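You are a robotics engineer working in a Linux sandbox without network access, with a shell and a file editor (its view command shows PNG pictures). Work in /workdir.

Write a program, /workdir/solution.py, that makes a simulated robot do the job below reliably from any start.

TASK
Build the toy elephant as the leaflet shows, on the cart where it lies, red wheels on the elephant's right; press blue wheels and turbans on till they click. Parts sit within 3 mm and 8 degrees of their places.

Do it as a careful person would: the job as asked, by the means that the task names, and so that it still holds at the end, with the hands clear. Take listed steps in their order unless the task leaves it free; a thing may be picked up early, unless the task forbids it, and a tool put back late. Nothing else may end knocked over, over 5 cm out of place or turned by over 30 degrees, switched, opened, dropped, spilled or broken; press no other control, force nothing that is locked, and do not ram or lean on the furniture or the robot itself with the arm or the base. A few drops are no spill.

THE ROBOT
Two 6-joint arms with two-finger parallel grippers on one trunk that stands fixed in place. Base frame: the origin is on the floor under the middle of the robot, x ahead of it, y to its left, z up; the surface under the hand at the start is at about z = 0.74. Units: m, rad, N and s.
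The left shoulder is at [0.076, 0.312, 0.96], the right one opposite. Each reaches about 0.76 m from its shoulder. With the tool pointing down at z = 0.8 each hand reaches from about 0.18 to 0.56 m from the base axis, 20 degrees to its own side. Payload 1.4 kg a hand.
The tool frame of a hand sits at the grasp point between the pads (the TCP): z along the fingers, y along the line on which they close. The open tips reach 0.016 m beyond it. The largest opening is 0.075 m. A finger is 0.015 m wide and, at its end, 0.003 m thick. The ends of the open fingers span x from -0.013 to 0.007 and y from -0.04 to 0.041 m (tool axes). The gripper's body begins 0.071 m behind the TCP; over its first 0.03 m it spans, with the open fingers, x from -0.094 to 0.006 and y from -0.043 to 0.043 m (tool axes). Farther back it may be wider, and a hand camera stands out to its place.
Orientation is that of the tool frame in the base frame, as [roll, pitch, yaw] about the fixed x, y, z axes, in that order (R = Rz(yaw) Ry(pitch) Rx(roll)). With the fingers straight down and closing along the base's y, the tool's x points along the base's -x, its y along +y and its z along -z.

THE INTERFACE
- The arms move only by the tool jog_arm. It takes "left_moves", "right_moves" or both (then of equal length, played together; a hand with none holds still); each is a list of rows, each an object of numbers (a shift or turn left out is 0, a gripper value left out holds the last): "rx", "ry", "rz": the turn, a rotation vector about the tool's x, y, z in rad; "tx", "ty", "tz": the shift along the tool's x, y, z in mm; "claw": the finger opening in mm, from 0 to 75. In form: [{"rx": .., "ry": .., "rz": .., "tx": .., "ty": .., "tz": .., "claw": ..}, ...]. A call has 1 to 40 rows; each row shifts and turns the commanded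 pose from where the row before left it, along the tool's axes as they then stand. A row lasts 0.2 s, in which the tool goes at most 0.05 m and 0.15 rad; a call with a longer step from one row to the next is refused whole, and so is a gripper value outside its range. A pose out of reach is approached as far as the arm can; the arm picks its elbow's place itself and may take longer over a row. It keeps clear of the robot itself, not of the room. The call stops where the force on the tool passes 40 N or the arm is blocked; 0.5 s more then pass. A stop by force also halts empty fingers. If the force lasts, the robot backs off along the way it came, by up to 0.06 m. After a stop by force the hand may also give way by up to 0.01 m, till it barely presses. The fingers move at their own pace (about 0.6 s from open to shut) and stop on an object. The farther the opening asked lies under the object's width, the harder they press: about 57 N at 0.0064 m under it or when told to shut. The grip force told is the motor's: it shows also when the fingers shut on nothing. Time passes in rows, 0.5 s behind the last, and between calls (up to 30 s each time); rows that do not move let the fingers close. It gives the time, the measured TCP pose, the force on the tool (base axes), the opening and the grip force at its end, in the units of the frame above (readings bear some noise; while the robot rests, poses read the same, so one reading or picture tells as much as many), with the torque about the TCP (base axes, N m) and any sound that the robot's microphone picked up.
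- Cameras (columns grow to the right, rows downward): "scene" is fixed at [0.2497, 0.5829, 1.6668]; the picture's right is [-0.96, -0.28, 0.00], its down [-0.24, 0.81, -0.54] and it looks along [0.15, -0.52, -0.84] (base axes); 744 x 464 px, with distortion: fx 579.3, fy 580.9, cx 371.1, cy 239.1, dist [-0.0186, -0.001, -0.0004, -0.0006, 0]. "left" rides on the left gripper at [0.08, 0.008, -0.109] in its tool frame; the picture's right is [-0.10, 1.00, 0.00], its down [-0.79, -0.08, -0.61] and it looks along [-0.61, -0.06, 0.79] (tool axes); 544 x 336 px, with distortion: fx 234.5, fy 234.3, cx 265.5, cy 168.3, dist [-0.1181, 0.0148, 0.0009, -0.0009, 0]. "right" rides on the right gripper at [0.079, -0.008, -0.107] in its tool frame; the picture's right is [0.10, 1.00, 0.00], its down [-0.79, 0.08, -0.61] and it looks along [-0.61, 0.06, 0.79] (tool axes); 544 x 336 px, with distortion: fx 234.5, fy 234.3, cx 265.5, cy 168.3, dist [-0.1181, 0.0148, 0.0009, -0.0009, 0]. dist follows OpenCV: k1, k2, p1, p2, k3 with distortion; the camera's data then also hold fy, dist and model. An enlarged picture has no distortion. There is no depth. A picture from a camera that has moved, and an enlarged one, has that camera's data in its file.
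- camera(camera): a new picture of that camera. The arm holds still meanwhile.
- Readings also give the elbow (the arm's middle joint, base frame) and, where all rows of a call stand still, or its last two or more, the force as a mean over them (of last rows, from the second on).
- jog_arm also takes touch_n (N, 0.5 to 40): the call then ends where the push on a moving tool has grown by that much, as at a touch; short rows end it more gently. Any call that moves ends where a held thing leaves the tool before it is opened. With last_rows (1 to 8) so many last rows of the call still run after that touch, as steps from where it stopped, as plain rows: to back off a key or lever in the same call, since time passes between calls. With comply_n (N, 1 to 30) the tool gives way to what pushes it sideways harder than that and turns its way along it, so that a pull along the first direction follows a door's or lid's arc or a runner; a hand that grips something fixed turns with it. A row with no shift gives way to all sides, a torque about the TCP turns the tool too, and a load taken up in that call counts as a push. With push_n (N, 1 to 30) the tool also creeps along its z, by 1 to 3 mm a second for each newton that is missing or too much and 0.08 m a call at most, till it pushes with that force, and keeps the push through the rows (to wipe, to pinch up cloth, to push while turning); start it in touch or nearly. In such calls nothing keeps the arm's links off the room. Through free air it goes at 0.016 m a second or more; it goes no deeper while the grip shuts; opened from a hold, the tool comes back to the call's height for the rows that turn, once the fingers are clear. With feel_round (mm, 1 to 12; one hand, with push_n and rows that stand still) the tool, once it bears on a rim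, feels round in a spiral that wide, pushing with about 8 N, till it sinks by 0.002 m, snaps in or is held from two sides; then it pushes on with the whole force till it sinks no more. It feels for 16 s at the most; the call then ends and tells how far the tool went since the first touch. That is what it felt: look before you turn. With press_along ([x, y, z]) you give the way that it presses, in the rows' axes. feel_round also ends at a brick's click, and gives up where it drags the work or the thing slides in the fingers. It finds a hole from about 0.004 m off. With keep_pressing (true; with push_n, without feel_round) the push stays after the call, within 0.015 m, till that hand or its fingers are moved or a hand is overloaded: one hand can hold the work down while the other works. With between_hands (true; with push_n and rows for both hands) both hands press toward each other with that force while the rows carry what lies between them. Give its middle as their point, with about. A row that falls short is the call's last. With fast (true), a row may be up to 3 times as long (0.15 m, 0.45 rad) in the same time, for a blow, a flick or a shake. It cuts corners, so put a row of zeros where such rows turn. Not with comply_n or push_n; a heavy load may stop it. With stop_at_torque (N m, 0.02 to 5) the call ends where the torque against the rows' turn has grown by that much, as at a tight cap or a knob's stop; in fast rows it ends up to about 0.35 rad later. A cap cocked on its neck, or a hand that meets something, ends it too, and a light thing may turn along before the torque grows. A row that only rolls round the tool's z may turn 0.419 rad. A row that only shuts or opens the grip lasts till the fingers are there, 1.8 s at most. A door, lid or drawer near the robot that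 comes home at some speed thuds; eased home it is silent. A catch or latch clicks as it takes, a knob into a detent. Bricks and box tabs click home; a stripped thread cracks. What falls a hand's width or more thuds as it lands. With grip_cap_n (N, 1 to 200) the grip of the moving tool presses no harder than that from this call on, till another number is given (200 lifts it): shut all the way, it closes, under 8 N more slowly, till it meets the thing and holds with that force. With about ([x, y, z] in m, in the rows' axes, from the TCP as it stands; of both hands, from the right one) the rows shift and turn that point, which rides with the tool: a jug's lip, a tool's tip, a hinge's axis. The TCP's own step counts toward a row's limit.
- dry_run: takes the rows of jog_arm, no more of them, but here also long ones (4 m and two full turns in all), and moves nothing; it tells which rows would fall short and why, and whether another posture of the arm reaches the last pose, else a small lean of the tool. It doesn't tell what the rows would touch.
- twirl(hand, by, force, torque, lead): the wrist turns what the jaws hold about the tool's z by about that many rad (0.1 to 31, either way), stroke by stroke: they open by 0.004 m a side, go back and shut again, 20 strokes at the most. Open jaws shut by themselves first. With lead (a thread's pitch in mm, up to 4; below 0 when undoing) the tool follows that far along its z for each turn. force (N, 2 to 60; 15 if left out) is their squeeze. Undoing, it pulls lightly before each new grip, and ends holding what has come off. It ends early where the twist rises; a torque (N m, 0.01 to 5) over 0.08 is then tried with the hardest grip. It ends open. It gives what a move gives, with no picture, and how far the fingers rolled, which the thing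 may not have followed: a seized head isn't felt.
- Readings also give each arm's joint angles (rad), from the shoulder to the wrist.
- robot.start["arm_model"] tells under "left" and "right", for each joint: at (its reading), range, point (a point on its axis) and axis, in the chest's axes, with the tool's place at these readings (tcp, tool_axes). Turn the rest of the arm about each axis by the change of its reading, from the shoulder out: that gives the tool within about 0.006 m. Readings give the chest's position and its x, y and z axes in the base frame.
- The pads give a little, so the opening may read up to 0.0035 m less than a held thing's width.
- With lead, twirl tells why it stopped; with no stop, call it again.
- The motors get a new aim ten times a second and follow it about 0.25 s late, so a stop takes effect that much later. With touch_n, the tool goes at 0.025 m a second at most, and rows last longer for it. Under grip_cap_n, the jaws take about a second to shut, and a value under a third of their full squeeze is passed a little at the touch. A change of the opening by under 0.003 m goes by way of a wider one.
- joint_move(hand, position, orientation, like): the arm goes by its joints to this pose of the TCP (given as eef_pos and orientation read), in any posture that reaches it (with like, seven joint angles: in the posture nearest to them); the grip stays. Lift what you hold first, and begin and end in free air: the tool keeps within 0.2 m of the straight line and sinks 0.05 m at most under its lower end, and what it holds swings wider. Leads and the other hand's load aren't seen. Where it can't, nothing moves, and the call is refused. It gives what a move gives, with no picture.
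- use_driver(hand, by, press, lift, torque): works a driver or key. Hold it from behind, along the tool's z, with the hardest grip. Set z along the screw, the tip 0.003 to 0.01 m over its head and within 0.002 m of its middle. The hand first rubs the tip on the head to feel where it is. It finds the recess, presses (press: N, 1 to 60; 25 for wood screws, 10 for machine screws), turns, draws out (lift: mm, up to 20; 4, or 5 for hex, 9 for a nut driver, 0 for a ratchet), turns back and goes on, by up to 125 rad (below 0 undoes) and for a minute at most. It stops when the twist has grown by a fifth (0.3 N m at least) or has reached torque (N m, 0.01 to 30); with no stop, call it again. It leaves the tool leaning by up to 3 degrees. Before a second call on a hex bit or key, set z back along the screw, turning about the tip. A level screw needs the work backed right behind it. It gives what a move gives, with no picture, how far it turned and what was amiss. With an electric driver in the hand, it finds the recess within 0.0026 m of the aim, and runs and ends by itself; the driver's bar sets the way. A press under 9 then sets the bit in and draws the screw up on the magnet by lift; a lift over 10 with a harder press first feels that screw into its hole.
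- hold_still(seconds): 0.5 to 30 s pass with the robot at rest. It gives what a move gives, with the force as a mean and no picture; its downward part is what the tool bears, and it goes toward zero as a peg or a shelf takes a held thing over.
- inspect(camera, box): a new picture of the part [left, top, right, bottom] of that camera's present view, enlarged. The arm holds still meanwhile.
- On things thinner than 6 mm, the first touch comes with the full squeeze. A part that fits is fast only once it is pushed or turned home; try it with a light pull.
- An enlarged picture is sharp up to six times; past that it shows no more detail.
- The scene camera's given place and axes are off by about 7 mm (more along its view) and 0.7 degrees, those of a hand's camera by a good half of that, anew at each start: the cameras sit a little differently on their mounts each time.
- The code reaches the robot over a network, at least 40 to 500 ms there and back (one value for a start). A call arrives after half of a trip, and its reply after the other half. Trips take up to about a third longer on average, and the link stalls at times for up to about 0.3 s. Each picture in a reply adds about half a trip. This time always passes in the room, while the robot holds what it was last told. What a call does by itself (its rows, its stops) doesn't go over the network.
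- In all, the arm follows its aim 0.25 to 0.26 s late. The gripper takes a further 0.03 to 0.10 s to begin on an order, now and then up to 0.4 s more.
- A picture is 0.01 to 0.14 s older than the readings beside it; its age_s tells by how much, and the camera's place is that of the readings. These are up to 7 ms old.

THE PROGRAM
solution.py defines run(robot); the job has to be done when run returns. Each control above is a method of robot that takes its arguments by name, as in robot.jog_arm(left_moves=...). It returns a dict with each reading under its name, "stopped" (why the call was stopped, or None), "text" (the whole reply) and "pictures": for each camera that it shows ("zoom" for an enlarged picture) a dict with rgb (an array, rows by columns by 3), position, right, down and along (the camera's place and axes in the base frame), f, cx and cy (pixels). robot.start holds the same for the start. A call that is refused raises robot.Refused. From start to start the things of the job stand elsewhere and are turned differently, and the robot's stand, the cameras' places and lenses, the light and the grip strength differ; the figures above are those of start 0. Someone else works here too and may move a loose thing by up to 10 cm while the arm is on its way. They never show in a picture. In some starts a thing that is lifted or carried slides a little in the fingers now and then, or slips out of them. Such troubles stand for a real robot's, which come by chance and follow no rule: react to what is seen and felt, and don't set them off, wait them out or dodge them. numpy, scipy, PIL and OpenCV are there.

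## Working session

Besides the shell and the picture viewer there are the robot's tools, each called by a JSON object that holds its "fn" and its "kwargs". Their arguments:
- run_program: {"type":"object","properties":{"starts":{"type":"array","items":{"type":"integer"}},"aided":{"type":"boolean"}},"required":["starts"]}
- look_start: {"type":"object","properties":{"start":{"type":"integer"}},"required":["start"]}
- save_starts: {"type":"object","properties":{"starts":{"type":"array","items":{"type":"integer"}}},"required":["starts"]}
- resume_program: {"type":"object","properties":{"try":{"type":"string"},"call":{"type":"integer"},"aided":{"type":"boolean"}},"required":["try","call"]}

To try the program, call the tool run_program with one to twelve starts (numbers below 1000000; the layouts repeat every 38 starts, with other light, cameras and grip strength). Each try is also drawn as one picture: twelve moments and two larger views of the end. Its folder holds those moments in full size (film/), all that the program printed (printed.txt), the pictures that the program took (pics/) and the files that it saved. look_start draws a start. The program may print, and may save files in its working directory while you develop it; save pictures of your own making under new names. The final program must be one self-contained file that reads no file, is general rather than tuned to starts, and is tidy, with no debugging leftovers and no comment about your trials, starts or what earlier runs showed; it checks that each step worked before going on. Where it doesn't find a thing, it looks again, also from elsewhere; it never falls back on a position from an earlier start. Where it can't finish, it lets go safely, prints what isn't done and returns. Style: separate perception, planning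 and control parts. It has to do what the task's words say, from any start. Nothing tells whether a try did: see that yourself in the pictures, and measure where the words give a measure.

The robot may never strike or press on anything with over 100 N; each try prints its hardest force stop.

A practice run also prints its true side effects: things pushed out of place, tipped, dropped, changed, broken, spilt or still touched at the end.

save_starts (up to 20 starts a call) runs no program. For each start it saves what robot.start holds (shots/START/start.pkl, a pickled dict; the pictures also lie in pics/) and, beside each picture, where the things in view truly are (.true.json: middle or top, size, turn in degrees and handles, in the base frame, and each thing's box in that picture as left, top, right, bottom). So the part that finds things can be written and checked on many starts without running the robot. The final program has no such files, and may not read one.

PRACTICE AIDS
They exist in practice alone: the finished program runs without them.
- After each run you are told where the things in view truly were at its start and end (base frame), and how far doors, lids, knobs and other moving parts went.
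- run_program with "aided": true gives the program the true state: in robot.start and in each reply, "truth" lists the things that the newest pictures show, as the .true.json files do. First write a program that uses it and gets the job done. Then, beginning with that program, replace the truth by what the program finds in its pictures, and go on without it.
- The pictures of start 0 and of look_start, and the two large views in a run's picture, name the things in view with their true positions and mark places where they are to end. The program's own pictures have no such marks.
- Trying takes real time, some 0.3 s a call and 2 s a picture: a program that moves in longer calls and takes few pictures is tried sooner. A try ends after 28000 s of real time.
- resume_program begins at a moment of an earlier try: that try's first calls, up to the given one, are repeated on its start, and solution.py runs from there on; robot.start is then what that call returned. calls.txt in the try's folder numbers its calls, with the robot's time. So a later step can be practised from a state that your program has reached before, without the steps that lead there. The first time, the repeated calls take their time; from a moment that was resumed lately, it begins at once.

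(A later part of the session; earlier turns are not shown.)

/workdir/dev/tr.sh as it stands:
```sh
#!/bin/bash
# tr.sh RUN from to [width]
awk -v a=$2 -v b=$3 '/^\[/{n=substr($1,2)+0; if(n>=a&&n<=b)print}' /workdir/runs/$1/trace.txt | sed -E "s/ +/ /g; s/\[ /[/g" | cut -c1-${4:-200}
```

```bash
cd /workdir; cat src/g_plan.py
```

```text
# ======================================================================
# Planning: clearance, grips, regrasps, viewpoints and paths
# ======================================================================

JOINT_MARGIN, WIDE, TIGHT = 0.05, 150, 10
ESCAPES = [Z, *(rz(angle) @ unit(X + rise * Z) for angle in np.arange(0, 360, 45) * DEG for rise in (1, 0))]
REGRASP_COST, CLEARING_COST, BLINDNESS_COST, ROLLING_COST = 3.0, 3.5, 1.5, 8.0
PAD_POINTS = ((0, 7, 0), (0, 10.5, 0.25), (0, 13, 0.75), (-6, 7, 0.3))


def body_points(body):
    return np.vstack([apply(T, hull.samples) for shape, T in body for hull in shape])


def body_gaps(body, points, reach):
    """Each point's distance from a body of hulls, or `reach` if it is farther."""
    gaps = np.full(len(points), float(reach))
    hulls = [(hull, T) for shape, T in body for hull in shape]
    centres = np.array([T[:3, :3] @ hull.centre + T[:3, 3] for hull, T in hulls])
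    limits = (np.array([hull.radius for hull, _ in hulls]) + reach) ** 2 - dot(centres, centres)
    for (hull, T), near in zip(hulls, dot(points, points) - 2 * centres @ points.T < limits[:, None]):
        i = np.flatnonzero(near)
        if len(i):
            gaps[i] = np.minimum(gaps[i], hull.distance((points[i] - T[:3, 3]) @ T[:3, :3]) - hull.padding)
    return gaps


class Clutter:
    """What a hand has to keep clear of. Loose parts count apart, since they could be moved away.

    `helping` is the stance that the other hand will have meanwhile, if any, and `filled` the sites that will be.
    """

    def __init__(self, world, without=(), helping=None, filled=()):
        without = [kin for part in without for kin in world.family(part)]
        things = [thing for thing in world.things() if thing not in without]
        clouds = [apply(thing.pose, thing.points) for thing in things]
        things, clouds = [*things, *filled], clouds + [apply(world.goal(site), site.kind.points) for site in filled]
        self.things, self.points = things, np.vstack(clouds)
        self.owners = np.repeat(np.arange(len(things)), [len(cloud) for cloud in clouds])
        self.loose = np.array([world.lies_loose(thing) for thing in things])[self.owners]
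        self.to_bench, self.to_leaflet = inv(world.bench.pose), inv(world.leaflet.pose)
        self.busy = helping and helping.hand
        self.rival = helping and body_points(helping.hand.body(helping.tool, helping.opening))
        cells, self.cell_of = np.unique(np.round(self.points / 20) @ [1, 1e3, 1e6], return_index=True, return_inverse=True)[1:]
        self.cells = 20 * np.round(self.points[cells] / 20)

    def room(self, body, reach):
        """The body's distance from the table, the leaflet, the neighbours' things and the robot itself."""
        points = body_points(body)
        local = apply(self.to_bench, points)
        zones = [zone.distance(local).min() for zone in NEIGHBOURS]
        zones.append(LEAFLET_STAND.distance(apply(self.to_leaflet, points)).min() - LEAFLET_STAND.padding)
        if self.busy:
            zones.append(body_gaps(body, self.rival, reach + 25).min() - 25)
        paddings = np.concatenate([np.full(len(hull.samples), hull.padding) for shape, _ in body for hull in shape])
        outer = np.concatenate([np.full(len(hull.samples), shape is not LINKS[0]) for shape, _ in body for hull in shape])
        both = np.vstack([points[outer], apply(body.misread, points[outer])])
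        zones += [zone.distance(both[both[:, 0] < 220]).min(initial=reach) for zone in TRUNK]
        return min(reach, (local[:, 2] - paddings).min(), *zones)

    def near(self, body, reach):
        """Indices and distances of the points that may lie within reach of the body."""
        i = np.flatnonzero((body_gaps(body, self.cells, reach + 18) < reach + 18)[self.cell_of])
        return i, body_gaps(body, self.points[i], reach)

    def gap(self, body, reach):
        return self.near(body, reach)[1].min(initial=self.room(body, reach))

    def judge(self, body):
        """The cost of the body's nearness to things, and the loose parts that are in its way."""
        i, gaps = self.near(body, 6)
        blocking = np.unique(self.owners[i[self.loose[i] & (gaps < 2.5)]])
        least = gaps[~np.isin(self.owners[i], blocking)].min(initial=self.room(body, 6))
        return np.inf if least < 0.8 else 2 * (1 - least / 6) ** 2, {self.things[k] for k in blocking}


class Grip:
    """The tool's pose in a part's frame, with the width that the fingers close on."""

    def __init__(self, T, width, cost=0.0):
        self.T, self.width, self.cost = T, width, cost

    def slip(self, part):
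        """How far a held part has shifted from this grip."""
        return apart(part.kind.nearest(inv(self.T), part.T), part.T)


@cache
def grips(kind):
    """All ways to hold a kind of part, short of those that follow from its symmetry."""
    found = []
    for point, closing, width, cost in kind.pinches:
        on_axis = kind.round and not np.any(point[:2])
        angles = np.arange(0, 360, 5 if kind is WHEEL else 10) * DEG
        for flip, angle, (x, z, weakness) in product((1,) if on_axis else (1, -1), angles, PAD_POINTS):
            T = pose(point, pointing(flip * closing) @ rz(angle) @ rx(np.pi / 2)) @ pose((-x, 0, -z))
            body = [(shape, T @ pose(side * (width / 2 + 1) * Y)) for side, shape in FINGERS.items()]
            if body_gaps([*body, (PALM, T)], kind.points, 2).min() > 0.5:
                found.append(Grip(T, width, cost + weakness))
    return found


def strain(hand, tools):
    """The cost of holding the tool at each of these poses: near a joint's limit, with the arm stretched, or leaning."""
    q = hand.joints(tools)
    margin, stretch = hand.kinematics.margin(q), np.clip(65 * DEG - q[..., 2], 0, None)
    lean = np.arccos(np.clip(-tools[..., 2, 2], -1, 1))
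    cost = 1.5 * np.clip(1 - margin / 0.3, 0, 1) ** 2 + 9 * stretch ** 2 + 0.8 * lean ** 2 + tools[..., 2, 1] ** 2
    return np.where(margin < JOINT_MARGIN, np.inf, cost)


class Stance:
    """A hand at a part's place. `lead_in` leads from there to where the hand waits with the part, and
    `lead_out` to where it waits without it; the fingers are `opening` apart on the way.
    The hand is `askew` if its fingers have to turn the part as they close."""

    def __init__(self, cost, hand=None, grip=None, tool=None, opening=0, lead_in=None, lead_out=None, blockers=()):
        self.cost, self.hand, self.grip, self.tool, self.opening = cost, hand, grip, tool, opening
        self.lead_in, self.lead_out, self.blockers, self.askew = lead_in, lead_out, blockers, False

    def tools(self):
        return [self.tool, shifted(self.tool, self.lead_in), shifted(self.tool, self.lead_out)]


class Place:
    """A pose at which a part may be taken or left; a site of the toy if `site` is given."""

    def __init__(self, kind, T, clutter, site=None, toll=0.0):
        self.kind, self.clutter, self.site, self.toll, self.stances = kind, clutter, site, toll, {}
        self.T = T if site is None else T @ pose(-site.short * site.way)
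        self.lead_in = 25 * Z if site is None else (site.short - site.depth - 12) * T[:3, :3] @ site.way
        self.variants, self.turns, self.extras = self.T @ kind.symmetries, np.eye(3), np.zeros(len(kind.symmetries))

    def let_yield(self):
        """Also allows grips that are turned about the pinch, since a flat part would turn to suit them."""
        if not self.kind.round:
            racked = self.kind is EARS and self.T[2, 2] > 0.9
            steps = [4 * Z + tilt * self.T[:3, 0] for tilt in (-3, 3)] if racked else [11 * Z]
            turns = [(0, Z), *product((-1, 1, -2, 2, -3, 3, -4, 4)[:8 if racked else 6], steps)]
            self.extras = np.repeat([1.5 * abs(count) for count, _ in turns], len(self.variants))
            self.turns = np.repeat([rot(count * step * DEG) for count, step in turns], len(self.variants), 0)
            self.variants = np.tile(self.variants, (len(turns), 1, 1))
        return self

    def options(self, hand, held):
        """For each of these grips' poses and each variant of the part's pose: the tool's pose and its least cost."""
        pinches = self.variants @ held[:, None] @ pose(7 * Z)
        pinches[..., :3, :3] = self.turns @ pinches[..., :3, :3]
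        tools = pinches @ pose(-7 * Z)
        costs = np.full(tools.shape[:2], np.inf)
        heights = self.clutter.to_bench[2] @ tools
        above = (heights[..., :3] @ HAND_EXTREMES.T).min(-1) + heights[..., 3] > 0.8
        if hand is not self.clutter.busy:
            costs[above] = np.maximum(strain(hand, tools[above]), strain(hand, shifted(tools[above], self.lead_in)))
        return tools, costs + self.extras + self.toll

    def stance(self, hand, grip):
        if (hand, grip) in self.stances:
            return self.stances[hand, grip]
        (tools,), (costs,) = self.options(hand, grip.T[None])
        best, fruitless = Stance(np.inf), 0
        for i in np.argsort(costs):
            if costs[i] + 0.15 * (1 + fruitless) >= best.cost:
                break
            stance = self.examine(hand, grip, tools[i], costs[i], best.cost)
            stance.askew = self.extras[i] > 0
            best, fruitless = (stance, 0) if stance.cost < best.cost else (best, fruitless + 1)
        self.stances[hand, grip] = best
        return best

    def hardship(self, hands):
        """The cost of the easiest stance here, if no loose part were in the way."""
        ways, least = grips(self.kind), np.inf
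        held = np.array([grip.T for grip in ways])
        holds = [(cost, hand, grip) for hand in hands for cost, grip in zip(self.options(hand, held)[1].min(1), ways)]
        for cost, hand, grip in sorted(holds, key=lambda hold: hold[0]):
            if cost + 0.3 >= least:
                break
            stance = self.stance(hand, grip)
            least = min(least, stance.cost - CLEARING_COST * len(stance.blockers))
        return least

    def examine(self, hand, grip, tool, least, most=np.inf):
        """The best stance with the tool at this pose, if it can cost less than `most`."""
        best = Stance(np.inf)
        shut = [self.clutter.judge(hand.body(tool, grip.width - 1))]
        if shut[0][0] + least >= most:
            return best
        shut += [self.clutter.judge(hand.body(shifted(tool, share * self.lead_in), grip.width - 1)) for share in (0.4, 1)]
        least += BLINDNESS_COST * (self.clutter.gap(Body([(SIGHT, tool)]), 1) <= 0)
        for spare, narrowness in ((18, 0), (32, 0.1), (10, 0.2), (5, 0.4)):
            opening, cost = min(grip.width + spare, 75), least + narrowness * (1 if self.site else 3)
            if cost >= min(most, best.cost):
                break
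            nearness, blockers = self.clutter.judge(hand.body(tool, opening))
            if cost + nearness + CLEARING_COST * len(blockers) >= min(most, best.cost):
                continue
            upward = unit(Z - tool[:3, 1] * tool[2, 1] - 0.01 * tool[:3, 2])
            for way in (upward, -tool[:3, 2]):
                lead_out = self.way_out(hand, tool, opening, way)
                if lead_out is None:
                    continue
                passed = shut + [self.clutter.judge(hand.body(shifted(tool, share * lead_out), opening)) for share in (0.4, 1)]
                crowd = blockers.union(*(others for _, others in passed))
                total = cost + max(nearness, *(c for c, _ in passed)) + CLEARING_COST * len(crowd)
                if total < best.cost:
                    best = Stance(total, hand, grip, tool, opening, self.lead_in, lead_out, crowd)
                if total < cost + nearness + 0.3:
                    break
        return best

    def intruders(self):
        """The loose parts that lie in the way of the part itself as it goes in."""
        poses = [shifted(self.T, share * self.lead_in) for share in evenly(-0.2, 1, 15 / norm(self.lead_in))]
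        poses += [shifted(poses[-1], height * Z) for height in (20, 40)]
        return set().union(*(self.clutter.judge(Body([(self.kind.hulls, T)]))[1] for T in poses))

    def way_out(self, hand, tool, opening, way):
        """The shift along this way that takes the open hand clear of the part, or None."""
        own = apply(self.T, self.kind.points)
        length = np.clip(((own - apply(tool, 16 * Z)) @ way).max() + 14, 25, 60)
        for _ in range(3):
            if hand.margin(shifted(tool, length * way)) > 0.02:
                clear = all(body_gaps(hand.body(shifted(tool, d * way), opening)[:3], own, 2).min() > 1
                            for d in evenly(0, length, 12))
                return length * way if clear else None
            length -= 4
        return None


class Transfer:
    """The next carry of a part: how to take it, and how and where to leave it."""

    def __init__(self, part, cost, take, leave, place):
        self.part, self.cost, self.take, self.leave, self.place = part, cost, take, leave, place
        self.blockers = [*take.blockers, *leave.blockers]


class Route:
    """A hand's way to a goal: the straight shift `leaving`, a `path` of joint angles with the fingers `opening` apart,
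    and the straight shift `arriving`."""

    def __init__(self, leaving, path, opening, arriving):
        self.leaving, self.path, self.opening, self.arriving = leaving, path, opening, arriving


class Passage:
    """A way through free air between two poses. It keeps `room` from everything, and less only near its ends."""

    def __init__(self, hand, opening, clutter, poses, room):
        self.hand, self.opening, self.clutter, self.room = hand, opening, clutter, room
        self.sweep, self.ends = hand.kinematics.sweep, [hand.joints(T) for T in poses]
        self.end_rooms = [self.clearance(q) - 1 for q in self.ends]

    def clearance(self, q):
        return self.clutter.gap(self.hand.body(self.hand.tool_at(q), self.opening, laden=True), 35)

    def needed(self, q):
        return min(self.room, *(room + self.room * max(self.sweep(q, end) - 20, 0) / 80
                                for end, room in zip(self.ends, self.end_rooms)))

    def passable(self, a, b):
        share, length = 0.0, self.sweep(a, b) + 1e-6
        while share < 1:
            q = a + share * (b - a)
            room = self.clearance(q)
            if room < self.needed(q):
                return False
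            share += max(0.8 * room, 5) / length
        return True

    def corners(self, retreat):
        """The joint angles to pass between the ends, or None if there is no way, not even by the pose `retreat`."""
        hand = self.hand
        if self.passable(*self.ends):
            return []
        detours = [shifted(hand.tool_at(q), shift) for q in np.linspace(*self.ends, 3)
                   for shift in product((0, -90, 50), (0, 90, -90), (25, 60, 110, 170, 240))]
        nodes = hand.kinematics.limited(hand.joints(np.array([retreat, *detours])), JOINT_MARGIN)
        nodes = self.ends + [q for q in nodes if self.clearance(q) >= self.needed(q)]
< truncated lines 284-336 >
...inite(cramped[i])]
        return places

    def next_carry(self, site, backing, shun=()):
        """The next carry toward filling a site: of a part that belongs there, or of one that has to go first."""
        world, kind, goal = self.world, site.kind, self.world.goal(site)
        spare = [part for part in world.parts if part.kind is kind and part.known and part.site is None]
        awry = [part for part in spare if norm(part.centre - apply(goal, kind.centre)) < kind.radius]
        blockers = [*Place(kind, goal, Clutter(world, awry), site).intruders(), *(backing.blockers if backing else ())]
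        clearing = self.first_of([self.clearing(part, backing) for part in blockers or self.endangered(site)])
        if clearing or blockers:
            return clearing
        return self.first_of([self.transfer(part, site, shun, backing if site.clicks else None) for part in awry or spare])

    def first_of(self, options):
        """The cheapest of these carries, or one that clears the way for it; or None."""
        for _ in range(4):
            best = min(filter(None, options), key=lambda transfer: transfer.cost, default=None)
            if best is None or not best.blockers:
                return best
            options = [self.clearing(part, best.take, best.leave) for part in best.blockers]
        return None

    def endangered(self, site):
        """The loose parts that would be much harder to take once a site is filled."""
        world, middle = self.world, apply(self.world.goal(site), site.kind.centre)

        def hardship(part, *filled):
            return Place(part.kind, part.pose, Clutter(world, [part], filled=filled)).hardship(world.hands.values())

        near = [part for part in filter(world.lies_loose, world.things())
                if part.kind is not site.kind and norm((part.centre - middle)[:2]) < site.kind.radius + 110]
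        return [part for part in near if (later := hardship(part, site)) > 1.2 and later > hardship(part) + 0.5]

    def amend(self, transfer):
        """The stance at a carry's end for the part as it sits in the hand, or None."""
        part, planned, place = transfer.part, transfer.leave, transfer.place
        hand, grip = planned.hand, Grip(inv(part.T), planned.grip.width)
        tool = part.kind.nearest(place.T, planned.tool @ part.T) @ grip.T
        if apart(tool, planned.tool) < 2.5:
            return Stance(planned.cost, hand, grip, tool, planned.opening, planned.lead_in, planned.lead_out)
        stance = place.stance(hand, grip)
        return stance if stance.hand and not stance.blockers else None

    def refuge(self, hand, width):
        """A carry that sets the part in a hand down somewhere free, or None."""
        world, part = self.world, hand.held
        clutter, grip = Clutter(world, [part]), Grip(inv(part.T), width)
        usual, *others = part.kind.rests
        choices = (self.racks(part, clutter), self.spare_places(part, clutter, [usual]), self.spare_places(part, clutter, others))
        rated = [(place.options(hand, grip.T[None])[1].min() + rank, place)
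                 for rank, places in enumerate(choices) for place in places if not place.toll]
        for cost, place in sorted(rated, key=lambda item: item[0])[:40]:
            stance = place.stance(hand, grip)
            if stance.cost < cost + 2.5:
                return Transfer(part, stance.cost, stance, stance, place)
        return None

    def racks(self, part, clutter):
        return [Place(part.kind, self.world.bench.pose @ T, clutter) for T in self.world.free_racks(part.kind)]

    def transfer(self, part, site, shun=(), helping=None):
        """The first carry of the cheapest way to bring a part to a site, or None."""
        world, kind, clutter = self.world, part.kind, Clutter(self.world, [part])
        ends = [Place(kind, part.pose, clutter).let_yield(), Place(kind, world.goal(site), Clutter(world, [part], helping), site)]
        if apart(kind.nearest(world.goal(site), part.pose), part.pose) < site.depth + 5:
            ends[0].lead_in = ends[1].lead_in
        racks, best = self.racks(part, clutter), self.cheapest(part, ends, shun)
        for rests, bearable in ((kind.rests[:1], 1.5 + REGRASP_COST), (kind.rests, 30)):
            if best is None or best.cost - CLEARING_COST * len(best.blockers) > bearable:
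                best = self.cheapest(part, ends + racks + self.spare_places(part, clutter, rests), shun) or best
        return best

    def clearing(self, part, *stances):
        """A carry that takes a part out of the way, also of these stances; or None."""
        clutter = Clutter(self.world, [part])
        bodies = [stance.hand.body(T, stance.opening) for stance in filter(None, stances) for T in stance.tools()]
        spares = [place for place in self.spare_places(part, clutter, [part.kind.rest_like(part.pose)], 60)
                  if all(body_gaps(body, apply(place.T, part.points), 10).min() >= 10 for body in bodies)]
        here = Place(part.kind, part.pose, clutter).let_yield()
        return self.cheapest(part, [here, *spares], (), len(spares)) if spares else None

    def cheapest(self, part, places, shun, goals=1):
        """A lazy shortest path of carries from the first place to one of the next `goals` places."""
        hands, ways = list(self.world.hands.values()), grips(part.kind)
        holds = list(product(hands, ways))
        held = np.array([grip.T for grip in ways])
        costs = np.array([np.concatenate([place.options(hand, held)[1].min(1) for hand in hands]) for place in places])
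        tolls = np.array([REGRASP_COST + grip.cost + sum(
            hand is stance.hand and apart(grip.T, stance.grip.T) < 12 for stance in shun)
            for hand, grip in holds])
        best, slack = None, 0.2
        for _ in range(400):
            chain, total = self.shortest(costs, tolls, goals)
            if chain is None or (best and best.cost + REGRASP_COST < total + slack):
                break
            stances = [places[place].stance(*holds[hold]) for place, hold in chain]
            for stance, link in zip(stances, chain):
                total, costs[link] = total + stance.cost - costs[link], stance.cost
            if total - REGRASP_COST < (best.cost if best else np.inf):
                best = Transfer(part, total - REGRASP_COST, stances[0], stances[1], places[chain[1][0]])
            slack += 0.02 if best else 0
        return best

    @staticmethod
    def shortest(costs, tolls, goals):
        """The (place, hold) pairs along the cheapest chain of up to four carries, and its cost."""
        reached, chains = np.r_[0, np.full(len(costs) - 1, np.inf)], {0: []}
        fresh = np.array([0])
        for _ in range(4):
            taking = reached[fresh, None] + costs[fresh]
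            leaving = taking.min(0) + tolls + costs
            sources, holds, totals = fresh[taking.argmin(0)], leaving.argmin(1), leaving.min(1)
            fresh = np.flatnonzero(totals < reached)
            chains.update({i: chains[sources[holds[i]]] + [(sources[holds[i]], holds[i]), (i, holds[i])] for i in fresh})
            reached = np.minimum(reached, totals)
            if not len(fresh) or reached[1:1 + goals].min() < reached[fresh].min() + REGRASP_COST:
                break
        goal = 1 + int(reached[1:1 + goals].argmin())
        return chains.get(goal), reached[goal]

    def backing(self, site):
        """A stance with the left hand's shut fingertips on the middle of the red wheel of an axle that is home."""
        hand, T, best = self.world.hands["left"], self.world.goal(site), Stance(np.inf)
        clutter = Clutter(self.world, [self.world.part_at(site)])
        fingers = np.vstack([hull.corners for shape in FINGERS.values() for hull in shape[:1]])
        touches = []
        for slant, roll in product(np.array([32, 40, 48]) * DEG, np.arange(0, 360, 15) * DEG):
            R = ry(np.pi / 2 - slant) @ rz(roll)
            corners = fingers @ R.T
            if fingers[corners[:, 2].argmax(), 2] > 13:
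                touches.append(pose(-6.5 * Z - corners[corners[:, 2] > corners[:, 2].max() - 0.3].mean(0), R))
        tools = ((T @ AXLE.symmetries) @ np.array(touches)[:, None]).reshape(-1, 4, 4)
        costs = strain(hand, tools) + 3 * np.abs(tools[:, :3, 0] @ T[:3, 2])
        lead = -(site.short + 12) * T[:3, 2]
        for i in np.argsort(costs)[:150]:
            if costs[i] < best.cost:
                verdicts = [clutter.judge(hand.body(shifted(tools[i], shift), 0)) for shift in (0 * lead, lead)]
                blockers = verdicts[0][1] | verdicts[1][1]
                cost = costs[i] + verdicts[0][0] + verdicts[1][0] + CLEARING_COST * len(blockers)
                if cost < best.cost:
                    best = Stance(cost, hand, Grip(inv(T) @ tools[i], 0), tools[i], 0, lead, lead, blockers)
        return best if best.hand else None

    def outlooks(self, hand, point, elevation, distance, across, bulk):
        """The tool poses in reach from which the hand's camera would see a point, the best first."""
        world, other, tools, costs = self.world, self.world.other(hand), [], []
        screens = [(frame.shape, frame.pose) for frame in (*world.things(), *world.screens, other, *other.fingers, *other.links)]
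        aims = np.array(list(product(np.arange(0, 360, 45), (-21, -8, 6), (0, -25, 25))))
        turns = np.array([pose(R=rz(roll) @ rx(nod) @ ry(pan)) for roll, nod, pan in aims * DEG]) @ inv(hand.camera.T)
        squints = np.abs(aims[:, 1] + (21 if bulk < WIDE else 8)) / 80 + np.abs(aims[:, 2]) / 50
        for azimuth, raised in product(np.arange(0, 360, 20) * DEG, (0, 15, -15)):
            out = rz(azimuth) @ ry(-(elevation + raised) * DEG) @ X
            if Stage(None, pose(point + distance * out), screens).depths(-out[None])[0] < distance - bulk:
                continue
            cost = abs(raised) / 30 + (0 if across is None else 3 * (out @ across) ** 2)
            for farther in (0, 60, 140):
                tools.extend(pose(point + (distance + farther) * out, tool_axes(-out, Z + 0.01 * X)) @ turns)
                costs.extend(cost + farther / 150 + squints)
        tools = np.reshape(tools, (-1, 4, 4))
        costs = np.array(costs) + 0.3 * strain(hand, tools)
        return tools[np.argsort(costs)[:np.isfinite(costs).sum()]]

    def viewpoint(self, hand, point, elevation, distance, across=None, skip=0, bulk=18):
        """A tool pose from which the hand's camera sees a point, if possible at right angles to `across`.

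        It keeps clear of the other hand's work, and passes over the `skip` best directions.
        What lies within `bulk` of the point doesn't count as hiding it.
        """
        other, clutter, passed = self.world.other(hand), Clutter(self.world, [hand.held]), []
        rival = [piece for T in (other.pose, *(other.engaged.tools() if other.engaged else ()))
                 for piece in other.body(T, other.opening, laden=True)]
        tools, rival_points = self.outlooks(hand, point, elevation, distance, across, bulk), body_points(rival)
        for body, room in (([(TRUNK, pose())], 25), (rival, 55)):
            for extreme in HAND_EXTREMES:
                tools = tools[body_gaps(body, tools[:, :3] @ np.r_[extreme, 1], room) >= room]
        for T in tools[:600]:
            sight, body = unit(point - apply(T, hand.camera.T[:3, 3])), hand.body(T, hand.opening)
            if any(sight @ earlier > 0.85 for earlier in passed):
                continue
            if clutter.gap(body, 25) >= 25 and body_gaps(body, rival_points, 55).min() >= 55:
                if len(passed) == skip:
                    return T
                passed.append(sight)
        return None

    def route(self, hand, goal, opening):
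        """A route from where a hand is, clear of everything, to a tool pose and an opening; or None."""
        other = self.world.other(hand)
        clutter = Clutter(self.world, [hand.held], Stance(0, other, None, other.pose, other.opening))
        leaving, waiting = self.escape(hand, hand.pose, hand.opening, clutter), self.escape(hand, goal, opening, clutter)
        ends = shifted(hand.pose, leaving), shifted(goal, waiting)
        passages = [Passage(hand, width, clutter, ends, room) for room in (20, 9, 5) for width in {opening, hand.opening}]
        for passage in sorted(passages, key=lambda passage: -min(4, *passage.end_rooms)):
            corners = passage.corners(self.rest_pose(hand)) if passage.end_rooms[1] > -1 else None
            if corners is not None:
                return Route(leaving, [*corners, hand.exact_joints(ends[1])], passage.opening, -waiting)
        return None

    @staticmethod
    def escape(hand, T, opening, clutter):
        """The straight shift that best gains room from a tight pose, without losing any on the way."""
        def room(shift):
            return clutter.gap(hand.body(shifted(T, shift), opening, laden=True), 2 * TIGHT)

        first, margin = room(0 * Z), min(hand.margin(T) - 0.005, JOINT_MARGIN)
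        best, best_shift = first, 0 * Z
        for way in (-T[:3, 2], *ESCAPES) if first < TIGHT else ():
            most, toll = first, 0
            for shift in np.outer(np.arange(6, 140, 6), way):
                here = room(shift)
                most, toll = max(most, here), toll + 0.6 + 0.1 * max(TIGHT - here, 0)
                if here < most - 1 or hand.margin(shifted(T, shift)) < margin or 4 * TIGHT - toll <= best:
                    break
                merit = here + 2 * TIGHT * (here > TIGHT) - toll
                if merit > best:
                    best, best_shift = merit, shift
        return best_shift

    def room_below(self, hand):
        clutter = Clutter(self.world, [hand.held])
        return next(drop for drop in range(0, 1000, 3)
                    if clutter.gap(hand.body(shifted(hand.pose, -drop * Z), hand.opening, laden=True), 4) < 3)

    def nears_other(self, hand, tools, opening, least):
        other = self.world.other(hand)
        rival = body_points(other.body(other.pose, other.opening, laden=True))
        return any(body_gaps(hand.body(T, opening, laden=True), rival, least).min() < least for T in tools)

    @cache
    def rest_pose(self, hand):
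        """High and out to the side, so far that the arm hides little of the work from the scene camera."""
        eye, rated = self.world.scene.pose, []
        rays = unit(np.array(list(product(np.arange(230, 660, 60), np.arange(-350, 500, 50), [TABLE + 20]))) - eye[:3, 3])
        for azimuth in (55, 70, 85, 100, 110):
            outward = rz(SIDE[hand.name] * azimuth * DEG) @ X
            T = pose(hand.kinematics.base + 230 * outward + 40 * Z, tool_axes(0.3 * outward - Z, -outward))
            rated.append((np.mean(Stage(None, eye, hand.body(T, 75)).cast(rays)[0] >= 0) + azimuth / 2000, T))
        return min(rated, key=lambda item: item[0])[1]
```

```bash
cd /workdir; dev/tr.sh 030_start121 45 245 200 | grep -v "settle\|route" | head -90
```

```text
[46] follow -> axle True l0.75x98 s0.88x160 / l0.73x105 s0.88x160 err[-3.7 0.1 0.4] sd[0.15, 0.16, 0.2] inhand[0.3 0.1 23.5][-0.004, -1.0, 0.01] w12.2
[51] ## Setback at the front axle: STAGED
[53] ADVANCE front axle t=91 real=129 cpu=10
[55] follow -> axle False s0.02x160 / s0.04x160 err[76.4 -0.4 -0.1] sd[1.0, 1.0, 0.05]
[56] view -> left True [-86. -151.6 179.6]
[59] follow -> axle False l0.03x160 s0.04x160 l0.05x121 / l0.04x160 s0.04x160 l0.05x132 / s0.04x160 l0.04x160 l0.05x132 / l0.05x132 l0.04x160 s0.04x160 err[76.4 -0.4 -0.1] sd[1.0, 1.0, 0.05]
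[63] find -> axle True scene [-3.7 0.3 0.9] [422.3 63.3 784.9] up1.00
[65] view -> left True [-135. -114. 177.]
[68] follow -> axle True l0.82x160 s0.87x160 l0.81x155 / l0.81x160 s0.85x160 l0.80x156 err[-4.5 0.2 0.8] sd[0.11, 0.14, 0.14]
[68] next_carry front axle <left c0.9 z[0.6, -0.53, -0.6] x[-0.7 -0. -0.7] at[389.3 33.4 776.6] o0> .
[68] next_carry -> <axle 0.9 to front axle>
[68] take axle <left c0.0 z[-0.0, -0.0, -1.0] x[-1. -0. 0.] at[363.2 217.7 790.8] o31>
[72] follow -> axle True l0.81x123 s0.89x160 l0.82x86 / l0.80x124 s0.89x160 l0.80x86 err[-4.8 -0.1 -0.2] sd[0.12, 0.12, 0.1]
[77] follow -> axle True l0.72x115 s0.86x160 / l0.72x116 s0.87x160 err[-5.1 0. -0.3] sd[0.13, 0.14, 0.09]
[81] follow -> axle True l0.74x100 s0.89x160 / l0.75x101 s0.85x160 err[-5.2 -0.2 0. ] sd[0.14, 0.16, 0.19] inhand[-0.8 -0.1 22.7][-0.0, -1.0, -0.005] w12.2
[81] bring <axle 0.9 to front axle>
[86] follow -> axle True l0.70x100 s0.82x160 / l0.71x105 s0.82x160 err[-4.7 -0. -0. ] sd[0.13, 0.12, 0.15] inhand[-0.8 -0.1 22.5][0.001, -1.0, -0.004] w12.2
[86] insert <left c0.9 z[0.5, 0.0, -0.87] x[-0.9 -0. -0.5] at[386.4 29.8 787.2] o18> front axle
[91] follow -> axle True l0.60x88 s0.82x160 / l0.56x97 s0.82x160 err[-4.5 0.2 -0.3] sd[0.13, 0.12, 0.15] inhand[-0.8 -0.1 22.5][0.001, -1.0, -0.002] w12.2
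[103] stir -> None 0.0 d=52.9 lat[-2.1 0. 1.7] F[-1. 1.6 -0.1]
[105] stir -> None 0.0 d=43.2 lat[-1.2 0. 3.4] F[-2.5 0.9 0.8]
[107] stir -> None 0.0 d=39.7 lat[-1.7 0. 2.4] F[-0.9 2.1 1.6]
[109] stir -> None 0.0 d=38.9 lat[-1.8 0. 1.9] F[-1. 1.9 1. ]
[109] feed -> False 0.0 d=38.9 lat[-1.8 0. 1.9] F[-1. 1.9 1. ]
[115] follow -> axle True l0.57x88 s0.81x160 / l0.56x86 s0.79x160 err[-4.4 0.3 0.3] sd[0.13, 0.12, 0.15] inhand[-0.8 -0.1 22.3][-0.002, -1.0, 0.001] w12.2
[117] follow -> axle True l0.55x88 s0.80x160 / l0.56x84 s0.79x160 err[-4.4 0.2 0.3] sd[0.13, 0.12, 0.16] inhand[-0.9 -0.1 22.3][-0.002, -1.0, 0.001] w12.2
[124] stir -> None 1.0 d=46.9 lat[0.2 0. 4. ] F[-1.3 1.2 -1. ]
[126] stir -> None 1.0 d=40.9 lat[-0.6 0. 0.4] F[0.3 -0.5 0.7]
[128] stir -> None 1.0 d=40.7 lat[-1. -0. 0.1] F[-1.2 1.9 0.4]
[128] feed -> False 1.0 d=40.7 lat[-1. -0. 0.1] F[-1.2 1.9 0.4]
[134] follow -> axle True l0.56x98 s0.81x160 / l0.57x93 s0.80x160 err[-4.6 -0. 0.2] sd[0.12, 0.12, 0.15] inhand[-0.9 -0.1 22.2][-0.003, -1.0, 0.002] w12.2
[144] stir -> None 2.0 d=38.5 lat[-0.9 0. 1.4] F[-2.4 3.5 2. ]
[146] stir -> None 2.0 d=37.6 lat[-1. 0. 1.9] F[-2. 4. 2.4]
[146] feed -> False 2.0 d=37.6 lat[-1. 0. 1.9] F[-2. 4. 2.4]
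[153] follow -> axle True l0.59x99 s0.80x160 / l0.62x93 s0.77x160 err[-4.8 -0.1 0.1] sd[0.12, 0.12, 0.15] inhand[-0.9 -0.1 22.2][-0.003, -1.0, 0.004] w12.2
[162] stir -> None 3.0 d=43.2 lat[0.3 0. 5.7] F[0.2 0.5 -1.5]
[164] stir -> None 3.0 d=38.1 lat[-1. 0. 2.4] F[-2.6 3.1 -0.4]
[166] stir -> None 3.0 d=36.2 lat[-0.9 0. 3.4] F[-1.9 2.3 2.5]
[168] stir -> None 3.0 d=36.1 lat[-0.9 0. 2.5] F[-3.2 3.2 3.6]
[168] feed -> False 3.0 d=36.1 lat[-0.9 0. 2.5] F[-3.2 3.2 3.6]
[170] ## Setback at the front axle: the hand doesn't get to its pose
[172] put_back left
[174] follow -> axle True l0.39x81 s0.56x160 / l0.53x75 s0.56x160 / l0.36x71 s0.60x160 err[-7.3 -1.4 2.1] sd[0.14, 0.16, 0.2] inhand[-1. 0. 22.9][0.034, -0.997, 0.068] w13.6
[174] bring <axle 0.0 to [362.7 217.8 767.8]>
[178] follow -> axle True l0.76x108 s0.86x160 / l0.73x103 s0.86x160 / l0.76x108 s0.86x160 err[-5.3 -0.1 -0.3] sd[0.13, 0.17, 0.19] inhand[-0.6 0.3 24.4][-0.012, -1.0, 0.023] w12.2
[178] set_down <left c0.0 z[0.13, -0.07, -0.99] x[-1. -0. -0.1] at[358.8 219.3 790.3] o31> .
[179] ## Setback at the front axle: the hand doesn't get to its pose
[181] put_back left
[183] follow -> axle True l0.79x109 s0.86x160 / l0.80x112 s0.86x160 / l0.80x111 s0.86x160 / l0.79x114 s0.86x160 err[-5.7 0.2 0.6] sd[0.14, 0.18, 0.2] inhand[-0.6 0. 24.2][-0.007, -1.0, 0.016] w12.2
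[183] bring <axle 0.0 to [362.7 218. 767.8]>
[187] follow -> axle True l0.78x105 s0.86x160 / l0.79x103 s0.84x160 err[-4.7 0.3 -0.4] sd[0.12, 0.15, 0.17] inhand[-0.6 0.2 24.4][-0.011, -1.0, 0.02] w11.9
[187] set_down <left c0.0 z[-0.0, -0.02, -1.0] x[-1. 0. 0.] at[362.2 218.4 792.1] o31> .
[199] follow -> axle True l0.72x160 s0.87x160 / l0.72x160 s0.88x160 err[-5.6 -0.4 -0.2] sd[0.12, 0.14, 0.07]
[200] ADVANCE front axle t=337 real=503 cpu=33
[201] next_carry front axle <left c0.9 z[0.59, -0.54, -0.6] x[-0.7 0. -0.7] at[389. 34.9 776.4] o0> .
[201] next_carry -> <axle 1.0 to front axle>
[201] take axle <left c0.0 z[0.09, -0.0, -1.0] x[-1. -0. -0.1] at[350.1 218.6 789.5] o31>
[205] follow -> axle True l0.81x160 s0.89x160 l0.66x160 / l0.82x160 s0.89x160 l0.65x160 err[-5.6 -0.3 -0.3] sd[0.12, 0.11, 0.07]
[212] follow -> axle True l0.66x113 s0.86x153 / l0.65x113 s0.88x151 err[-5.7 -0.3 -0.3] sd[0.12, 0.14, 0.07]
[216] follow -> axle True l0.70x95 s0.85x160 / l0.66x86 s0.86x160 err[-4.8 -0.3 0. ] sd[0.13, 0.15, 0.18] inhand[-10.8 -0.2 22.8][-0.004, -1.0, -0.007] w12.2
[216] bring <axle 1.0 to front axle>
[221] follow -> axle True l0.60x78 s0.64x160 / l0.60x78 s0.65x160 err[-5.5 -0.4 -0.1] sd[0.13, 0.13, 0.17] inhand[-10.9 -0.2 22.6][-0.002, -1.0, -0.003] w12.2
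[221] insert <left c0.8 z[0.34, -0.0, -0.94] x[-0.9 0. -0.3] at[380. 31.4 785.4] o18> front axle
[224] follow -> axle True l0.56x100 s0.55x160 / l0.55x92 s0.53x160 err[-5. 0.5 0.5] sd[0.12, 0.12, 0.17] inhand[-11. -0.2 22.5][0.0, -1.0, -0.001] w12.2
[224] ## Setback at the front axle: the cart isn't where it was
[226] put_back left
[228] follow -> axle True l0.53x95 s0.61x160 / l0.54x94 s0.61x160 / l0.57x82 s0.57x160 err[-4.8 0.1 0.6] sd[0.14, 0.15, 0.19] inhand[-11. -0.2 22.5][0.0, -1.0, 0.001] w12.2
[228] bring <axle 0.0 to [362.5 218.1 767.8]>
[232] follow -> axle True l0.62x100 s0.86x160 / l0.63x98 s0.85x160 err[-5.3 -0.1 0.4] sd[0.12, 0.14, 0.17] inhand[-10.9 -0.2 22.7][-0.003, -1.0, -0.005] w12.2
[232] set_down <left c0.0 z[0.09, -0.0, -1.0] x[-1. -0. -0.1] at[349.6 218.3 789.3] o31> .
[239] follow -> axle True l0.80x160 s0.89x160 / l0.78x146 s0.88x160 err[-5.1 0.8 -0.2] sd[0.12, 0.14, 0.07]
[240] ## Stopped, since the cart isn't where it was. Not done: front axle, rear axle, front blue wheel, rear blue wheel, elephant, ears, saddle, seat, rear rider, front rider, rear turban, front turba
[240] END robot time 395.1 cpu 47
```

```bash
cd /workdir; sed -n 280,340p src/g_plan.py; cat dev/snap.py; grep -n "def lies_loose" -A8 src/f_world.py; grep -n "class Site" -A45 src/c_shapes.py
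```

```text
        detours = [shifted(hand.tool_at(q), shift) for q in np.linspace(*self.ends, 3)
                   for shift in product((0, -90, 50), (0, 90, -90), (25, 60, 110, 170, 240))]
        nodes = hand.kinematics.limited(hand.joints(np.array([retreat, *detours])), JOINT_MARGIN)
        nodes = self.ends + [q for q in nodes if self.clearance(q) >= self.needed(q)]
        lengths, checked = np.array([[self.sweep(a, b) + 10 if i < j else 0 for j, b in enumerate(nodes)]
                                     for i, a in enumerate(nodes)]), set()
        while True:
            onward, route = dijkstra(lengths, directed=False, indices=1, return_predecessors=True)[1], [0]
            if onward[0] < 0:
                return None
            while route[-1] != 1:
                route.append(onward[route[-1]])
            for i, j in pairwise(route):
                if (i, j) not in checked and not self.passable(nodes[i], nodes[j]):
                    lengths[i, j] = lengths[j, i] = 0
                    break
                checked.add((i, j))
            else:
                return [nodes[i] for i in route[1:-1]]


class Planner:
    def __init__(self, world):
        self.world = world

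    def free_room(self, clutter, height):
        """A map of the spare area in cells of 4 mm: the distance from all things and from the lanes to the axles."""
        x, y = np.meshgrid(*(np.arange(low, high + 1, 4) for low, high in SPARE_AREA.T))
        free = np.pad(np.ones(np.subtract(x.shape, 2), np.uint8), 1)
        cells = np.round((apply(clutter.to_bench, clutter.points)[:, :2] - SPARE_AREA[0]) / 4).astype(int)
        free[tuple(np.clip(cells[:, ::-1], 0, np.subtract(x.shape, 1)).T)] = 0
        floor = apply(clutter.to_leaflet @ self.world.bench.pose, np.c_[x.ravel(), y.ravel(), np.ones(x.size)])
        free[LEAFLET_STAND.distance(floor).reshape(x.shape) < 15] = 0
        if not all(self.world.part_at(site) for site in SITES if site.kind is WHEEL):
            free[(np.abs(x) < 135) & (np.abs(y - 20) < 120 + height)] = 0
        return 4 * cv2.distanceTransform(free, cv2.DIST_L2, 5)

    def spare_places(self, part, clutter, rests, least=0):
        """Free places on the table, `least` or more from the part: near it, near either arm, and where both reach."""
        bench, kind, places = self.world.bench.pose, part.kind, []
        grid = np.array(list(product(*(np.arange(low, high, 14) for low, high in SPARE_AREA.T), [0])), float)
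        spots = apply(bench, grid)
        away = [np.abs(np.linalg.norm(spots[:, :2] - hand.kinematics.base[:2], axis=1) - 340)
                for hand in self.world.hands.values()]
        near = np.linalg.norm((spots - part.centre)[:, :2], axis=1)
        aims = np.array([*away, np.max(away, 0), np.max(away, 0) + 0.5 * near, np.min(away, 0) + near])
        aims += 3 * np.clip(270 - spots[:, 0], 0, None)
        for rest, period in rests:
            points = apply(rest, kind.points)
            height, footprint = points[:, 2].max(), 8 * np.unique(np.round(points[:, :2] / 8), axis=0)
            free, toll = self.free_room(clutter, height), ROLLING_COST * (kind.round and abs(rest[2, 2]) < 0.1)
            for yaw in np.arange(0, period - 0.01, 30 * DEG):
                room = lookup(free, (grid[:, None, :2] + footprint @ rz(yaw)[:2, :2].T - SPARE_AREA[0]) / 4).min(1)
                cramped = np.where((room > 14) & (near >= least), np.clip(35 + 0.4 * height - room, 0, None), np.inf)
                chosen = np.unique(np.argmin(aims + 5 * cramped, 1))
                places += [Place(kind, pose(spots[i], rz(yaw)) @ rest, clutter, toll=toll)
                           for i in chosen if np.isfinite(cramped[i])]
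        return places

    def next_carry(self, site, backing, shun=()):
        """The next carry toward filling a site: of a part that belongs there, or of one that has to go first."""
from off import *
import gzip
exec(open('/workdir/dev/state.py').read())
class Replay:
    def __init__(s,run):
        s.dir='/workdir/runs/'+run;L,P=load(run);s.P={p['call']:p for p in P};s.L=L
        s.start=dict(L[0][2]);s.start['pictures']={k:dict(v,rgb=cv2.imread(f'{s.dir}/pics/000_{k}.png')[...,::-1]) for k,v in s.start['pictures'].items()}
        s.w=World(s);s.calls=sorted(int(f[-7:-3]) for f in glob.glob(s.dir+'/snap/s*'))
    def pic(s,c):
        p=s.P[c];return Picture(dict(p,rgb=rgb(p)),s.w.scene if p['camera']=='scene' else s.w.hands[p['camera']].camera)
    def at(s,c,kind='s'):
        d=pickle.load(gzip.open(f'{s.dir}/snap/{kind}{c:04d}.gz'));set_state(s.w,d['world']);s.d=d
        if kind=='s':return s.w.belief.members[d['part']],[s.pic(k) for k in d['calls']],d['strays']
def sheet(w,pics,part=None,sc=1,raw=False):
    views=w.belief.predict(pics,w.present(),[part] if part else w.things(),np.zeros(len(w.belief.P)))
    for f,o,J in views:o.search(3);o.evidence(np.zeros(6),0)
    return [im for p in pics for im in ([overlay(p,[],sc)] if raw else [])+[overlay(p,views,sc)]]
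def grid(ims,cols,h=336,w=544):
    ims=[cv2.resize(i,(w,h),interpolation=cv2.INTER_AREA) for i in ims]
    while len(ims)%cols:ims.append(0*ims[0])
    save('/workdir/tmp/v.png',np.vstack([np.hstack(ims[i:i+cols]) for i in range(0,len(ims),cols)]))
def pose_at(r,c):
    """belief of the last snapshot before c, arms as read at c"""
    r.at(max(k for k in r.calls if k<=c));w=r.w
    rep=next(r.L[j][2] for j in range(c,0,-1) if 'left_eef_pos' in r.L[j][2])
    for h in w.hands.values():h.read(h.kinematics.inverse(tool_reading(rep,h.name)),np.zeros(6),1e3*rep[h.name+'_gripper_width'])
    return w
186:    def lies_loose(self, thing):
187-        return thing in self.parts and thing.parent is self.bench and thing.kind in LOOSE_KINDS
188-
189-    def free_racks(self, kind):
190-        return [T for racked, T in RACKED if racked is kind and all(
191-            norm(gap(part.pose, self.bench.pose @ T)[:3]) > 30
192-            for part in self.parts if part.known and part.parent is self.bench)]
193-
194-    def goal(self, site):
223:class Site:
224-    """A place in the toy: a part of this kind belongs at the pose T on the part at the site `base`.
225-
226-    It goes in along `way`, by `depth` from where its point `lead` could first touch (both in its own axes).
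227-    `play` is how far (mm, degrees) it can shift there, and `clicks` says that it has to be pressed home.
228-    It is let go `short` of its place where a finger would be caught.
229-    """
230-
231-    def __init__(self, name, kind, base, T, depth, play, way=-Z, lead=0, clicks=False, short=0):
232-        self.name, self.kind, self.base, self.T, self.short = name, kind, base, T, short
233-        self.depth, self.play, self.way, self.lead, self.clicks = depth, play, way, lead * Z, clicks
234-
235-
236-def leaflet_steps():
237-    """The sites in the leaflet's order. The elephant faces the robot, which puts the red wheels on its right."""
238-    ends = (("front", -1), ("rear", 1))
239-    axles = [Site(f"{end} axle", AXLE, None, pose((80.1 * s, 37, 27.6), ACROSS), 75.5, ((0.6, 1, 0.6), 0.5), Z, 82.5,
240-                  short=13) for end, s in ends]
241-    wheels = [Site(f"{end} blue wheel", WHEEL, axle, pose(76.3 * Z), 12.7, (0.3, 1), lead=-6.5, clicks=True)
242-              for (end, _), axle in zip(ends, axles)]
243-    elephant = Site("elephant", ELEPHANT, None, pose(47.9 * Z, rz(np.pi)), 5.7, (0.7, 0.6))
244-    ears = Site("ears", EARS, elephant, pose((50.1, 0, 52.1), rz(np.pi / 2)), 49.5, (0.6, 1.5), lead=26.4)
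245-    saddle = Site("saddle", SADDLE, elephant, pose((-4, 0, 54.4)), 34.5, (0.4, 1), lead=15)
246-    seat = Site("seat", SEAT, elephant, pose((-4, 0, 94.2)), 8.5, (0.4, 2))
247-    riders = [Site(f"{end} rider", RIDER, seat, pose((-22.5 * s, 0, 9.9)), 12, (0.4, 0.7)) for end, s in ends[::-1]]
248-    turbans = [Site(f"{end} turban", TURBAN, rider, pose(42 * Z), 6, (0.3, 2), clicks=True)
249-               for (end, _), rider in zip(ends[::-1], riders)]
250-    parasol = Site("parasol", PARASOL, seat, pose(9.9 * Z), 12, (0.3, 2))
251-    guards = [Site(f"{end} guard", GUARD, None, pose((113.1 * s, 0, 43.2)), 10.2, (0.6, 0.7)) for end, s in ends[::-1]]
252-    return [*axles, *wheels, elephant, ears, saddle, seat, *riders, *turbans, parasol, *guards]
253-
254-
255-SITES = leaflet_steps()
```

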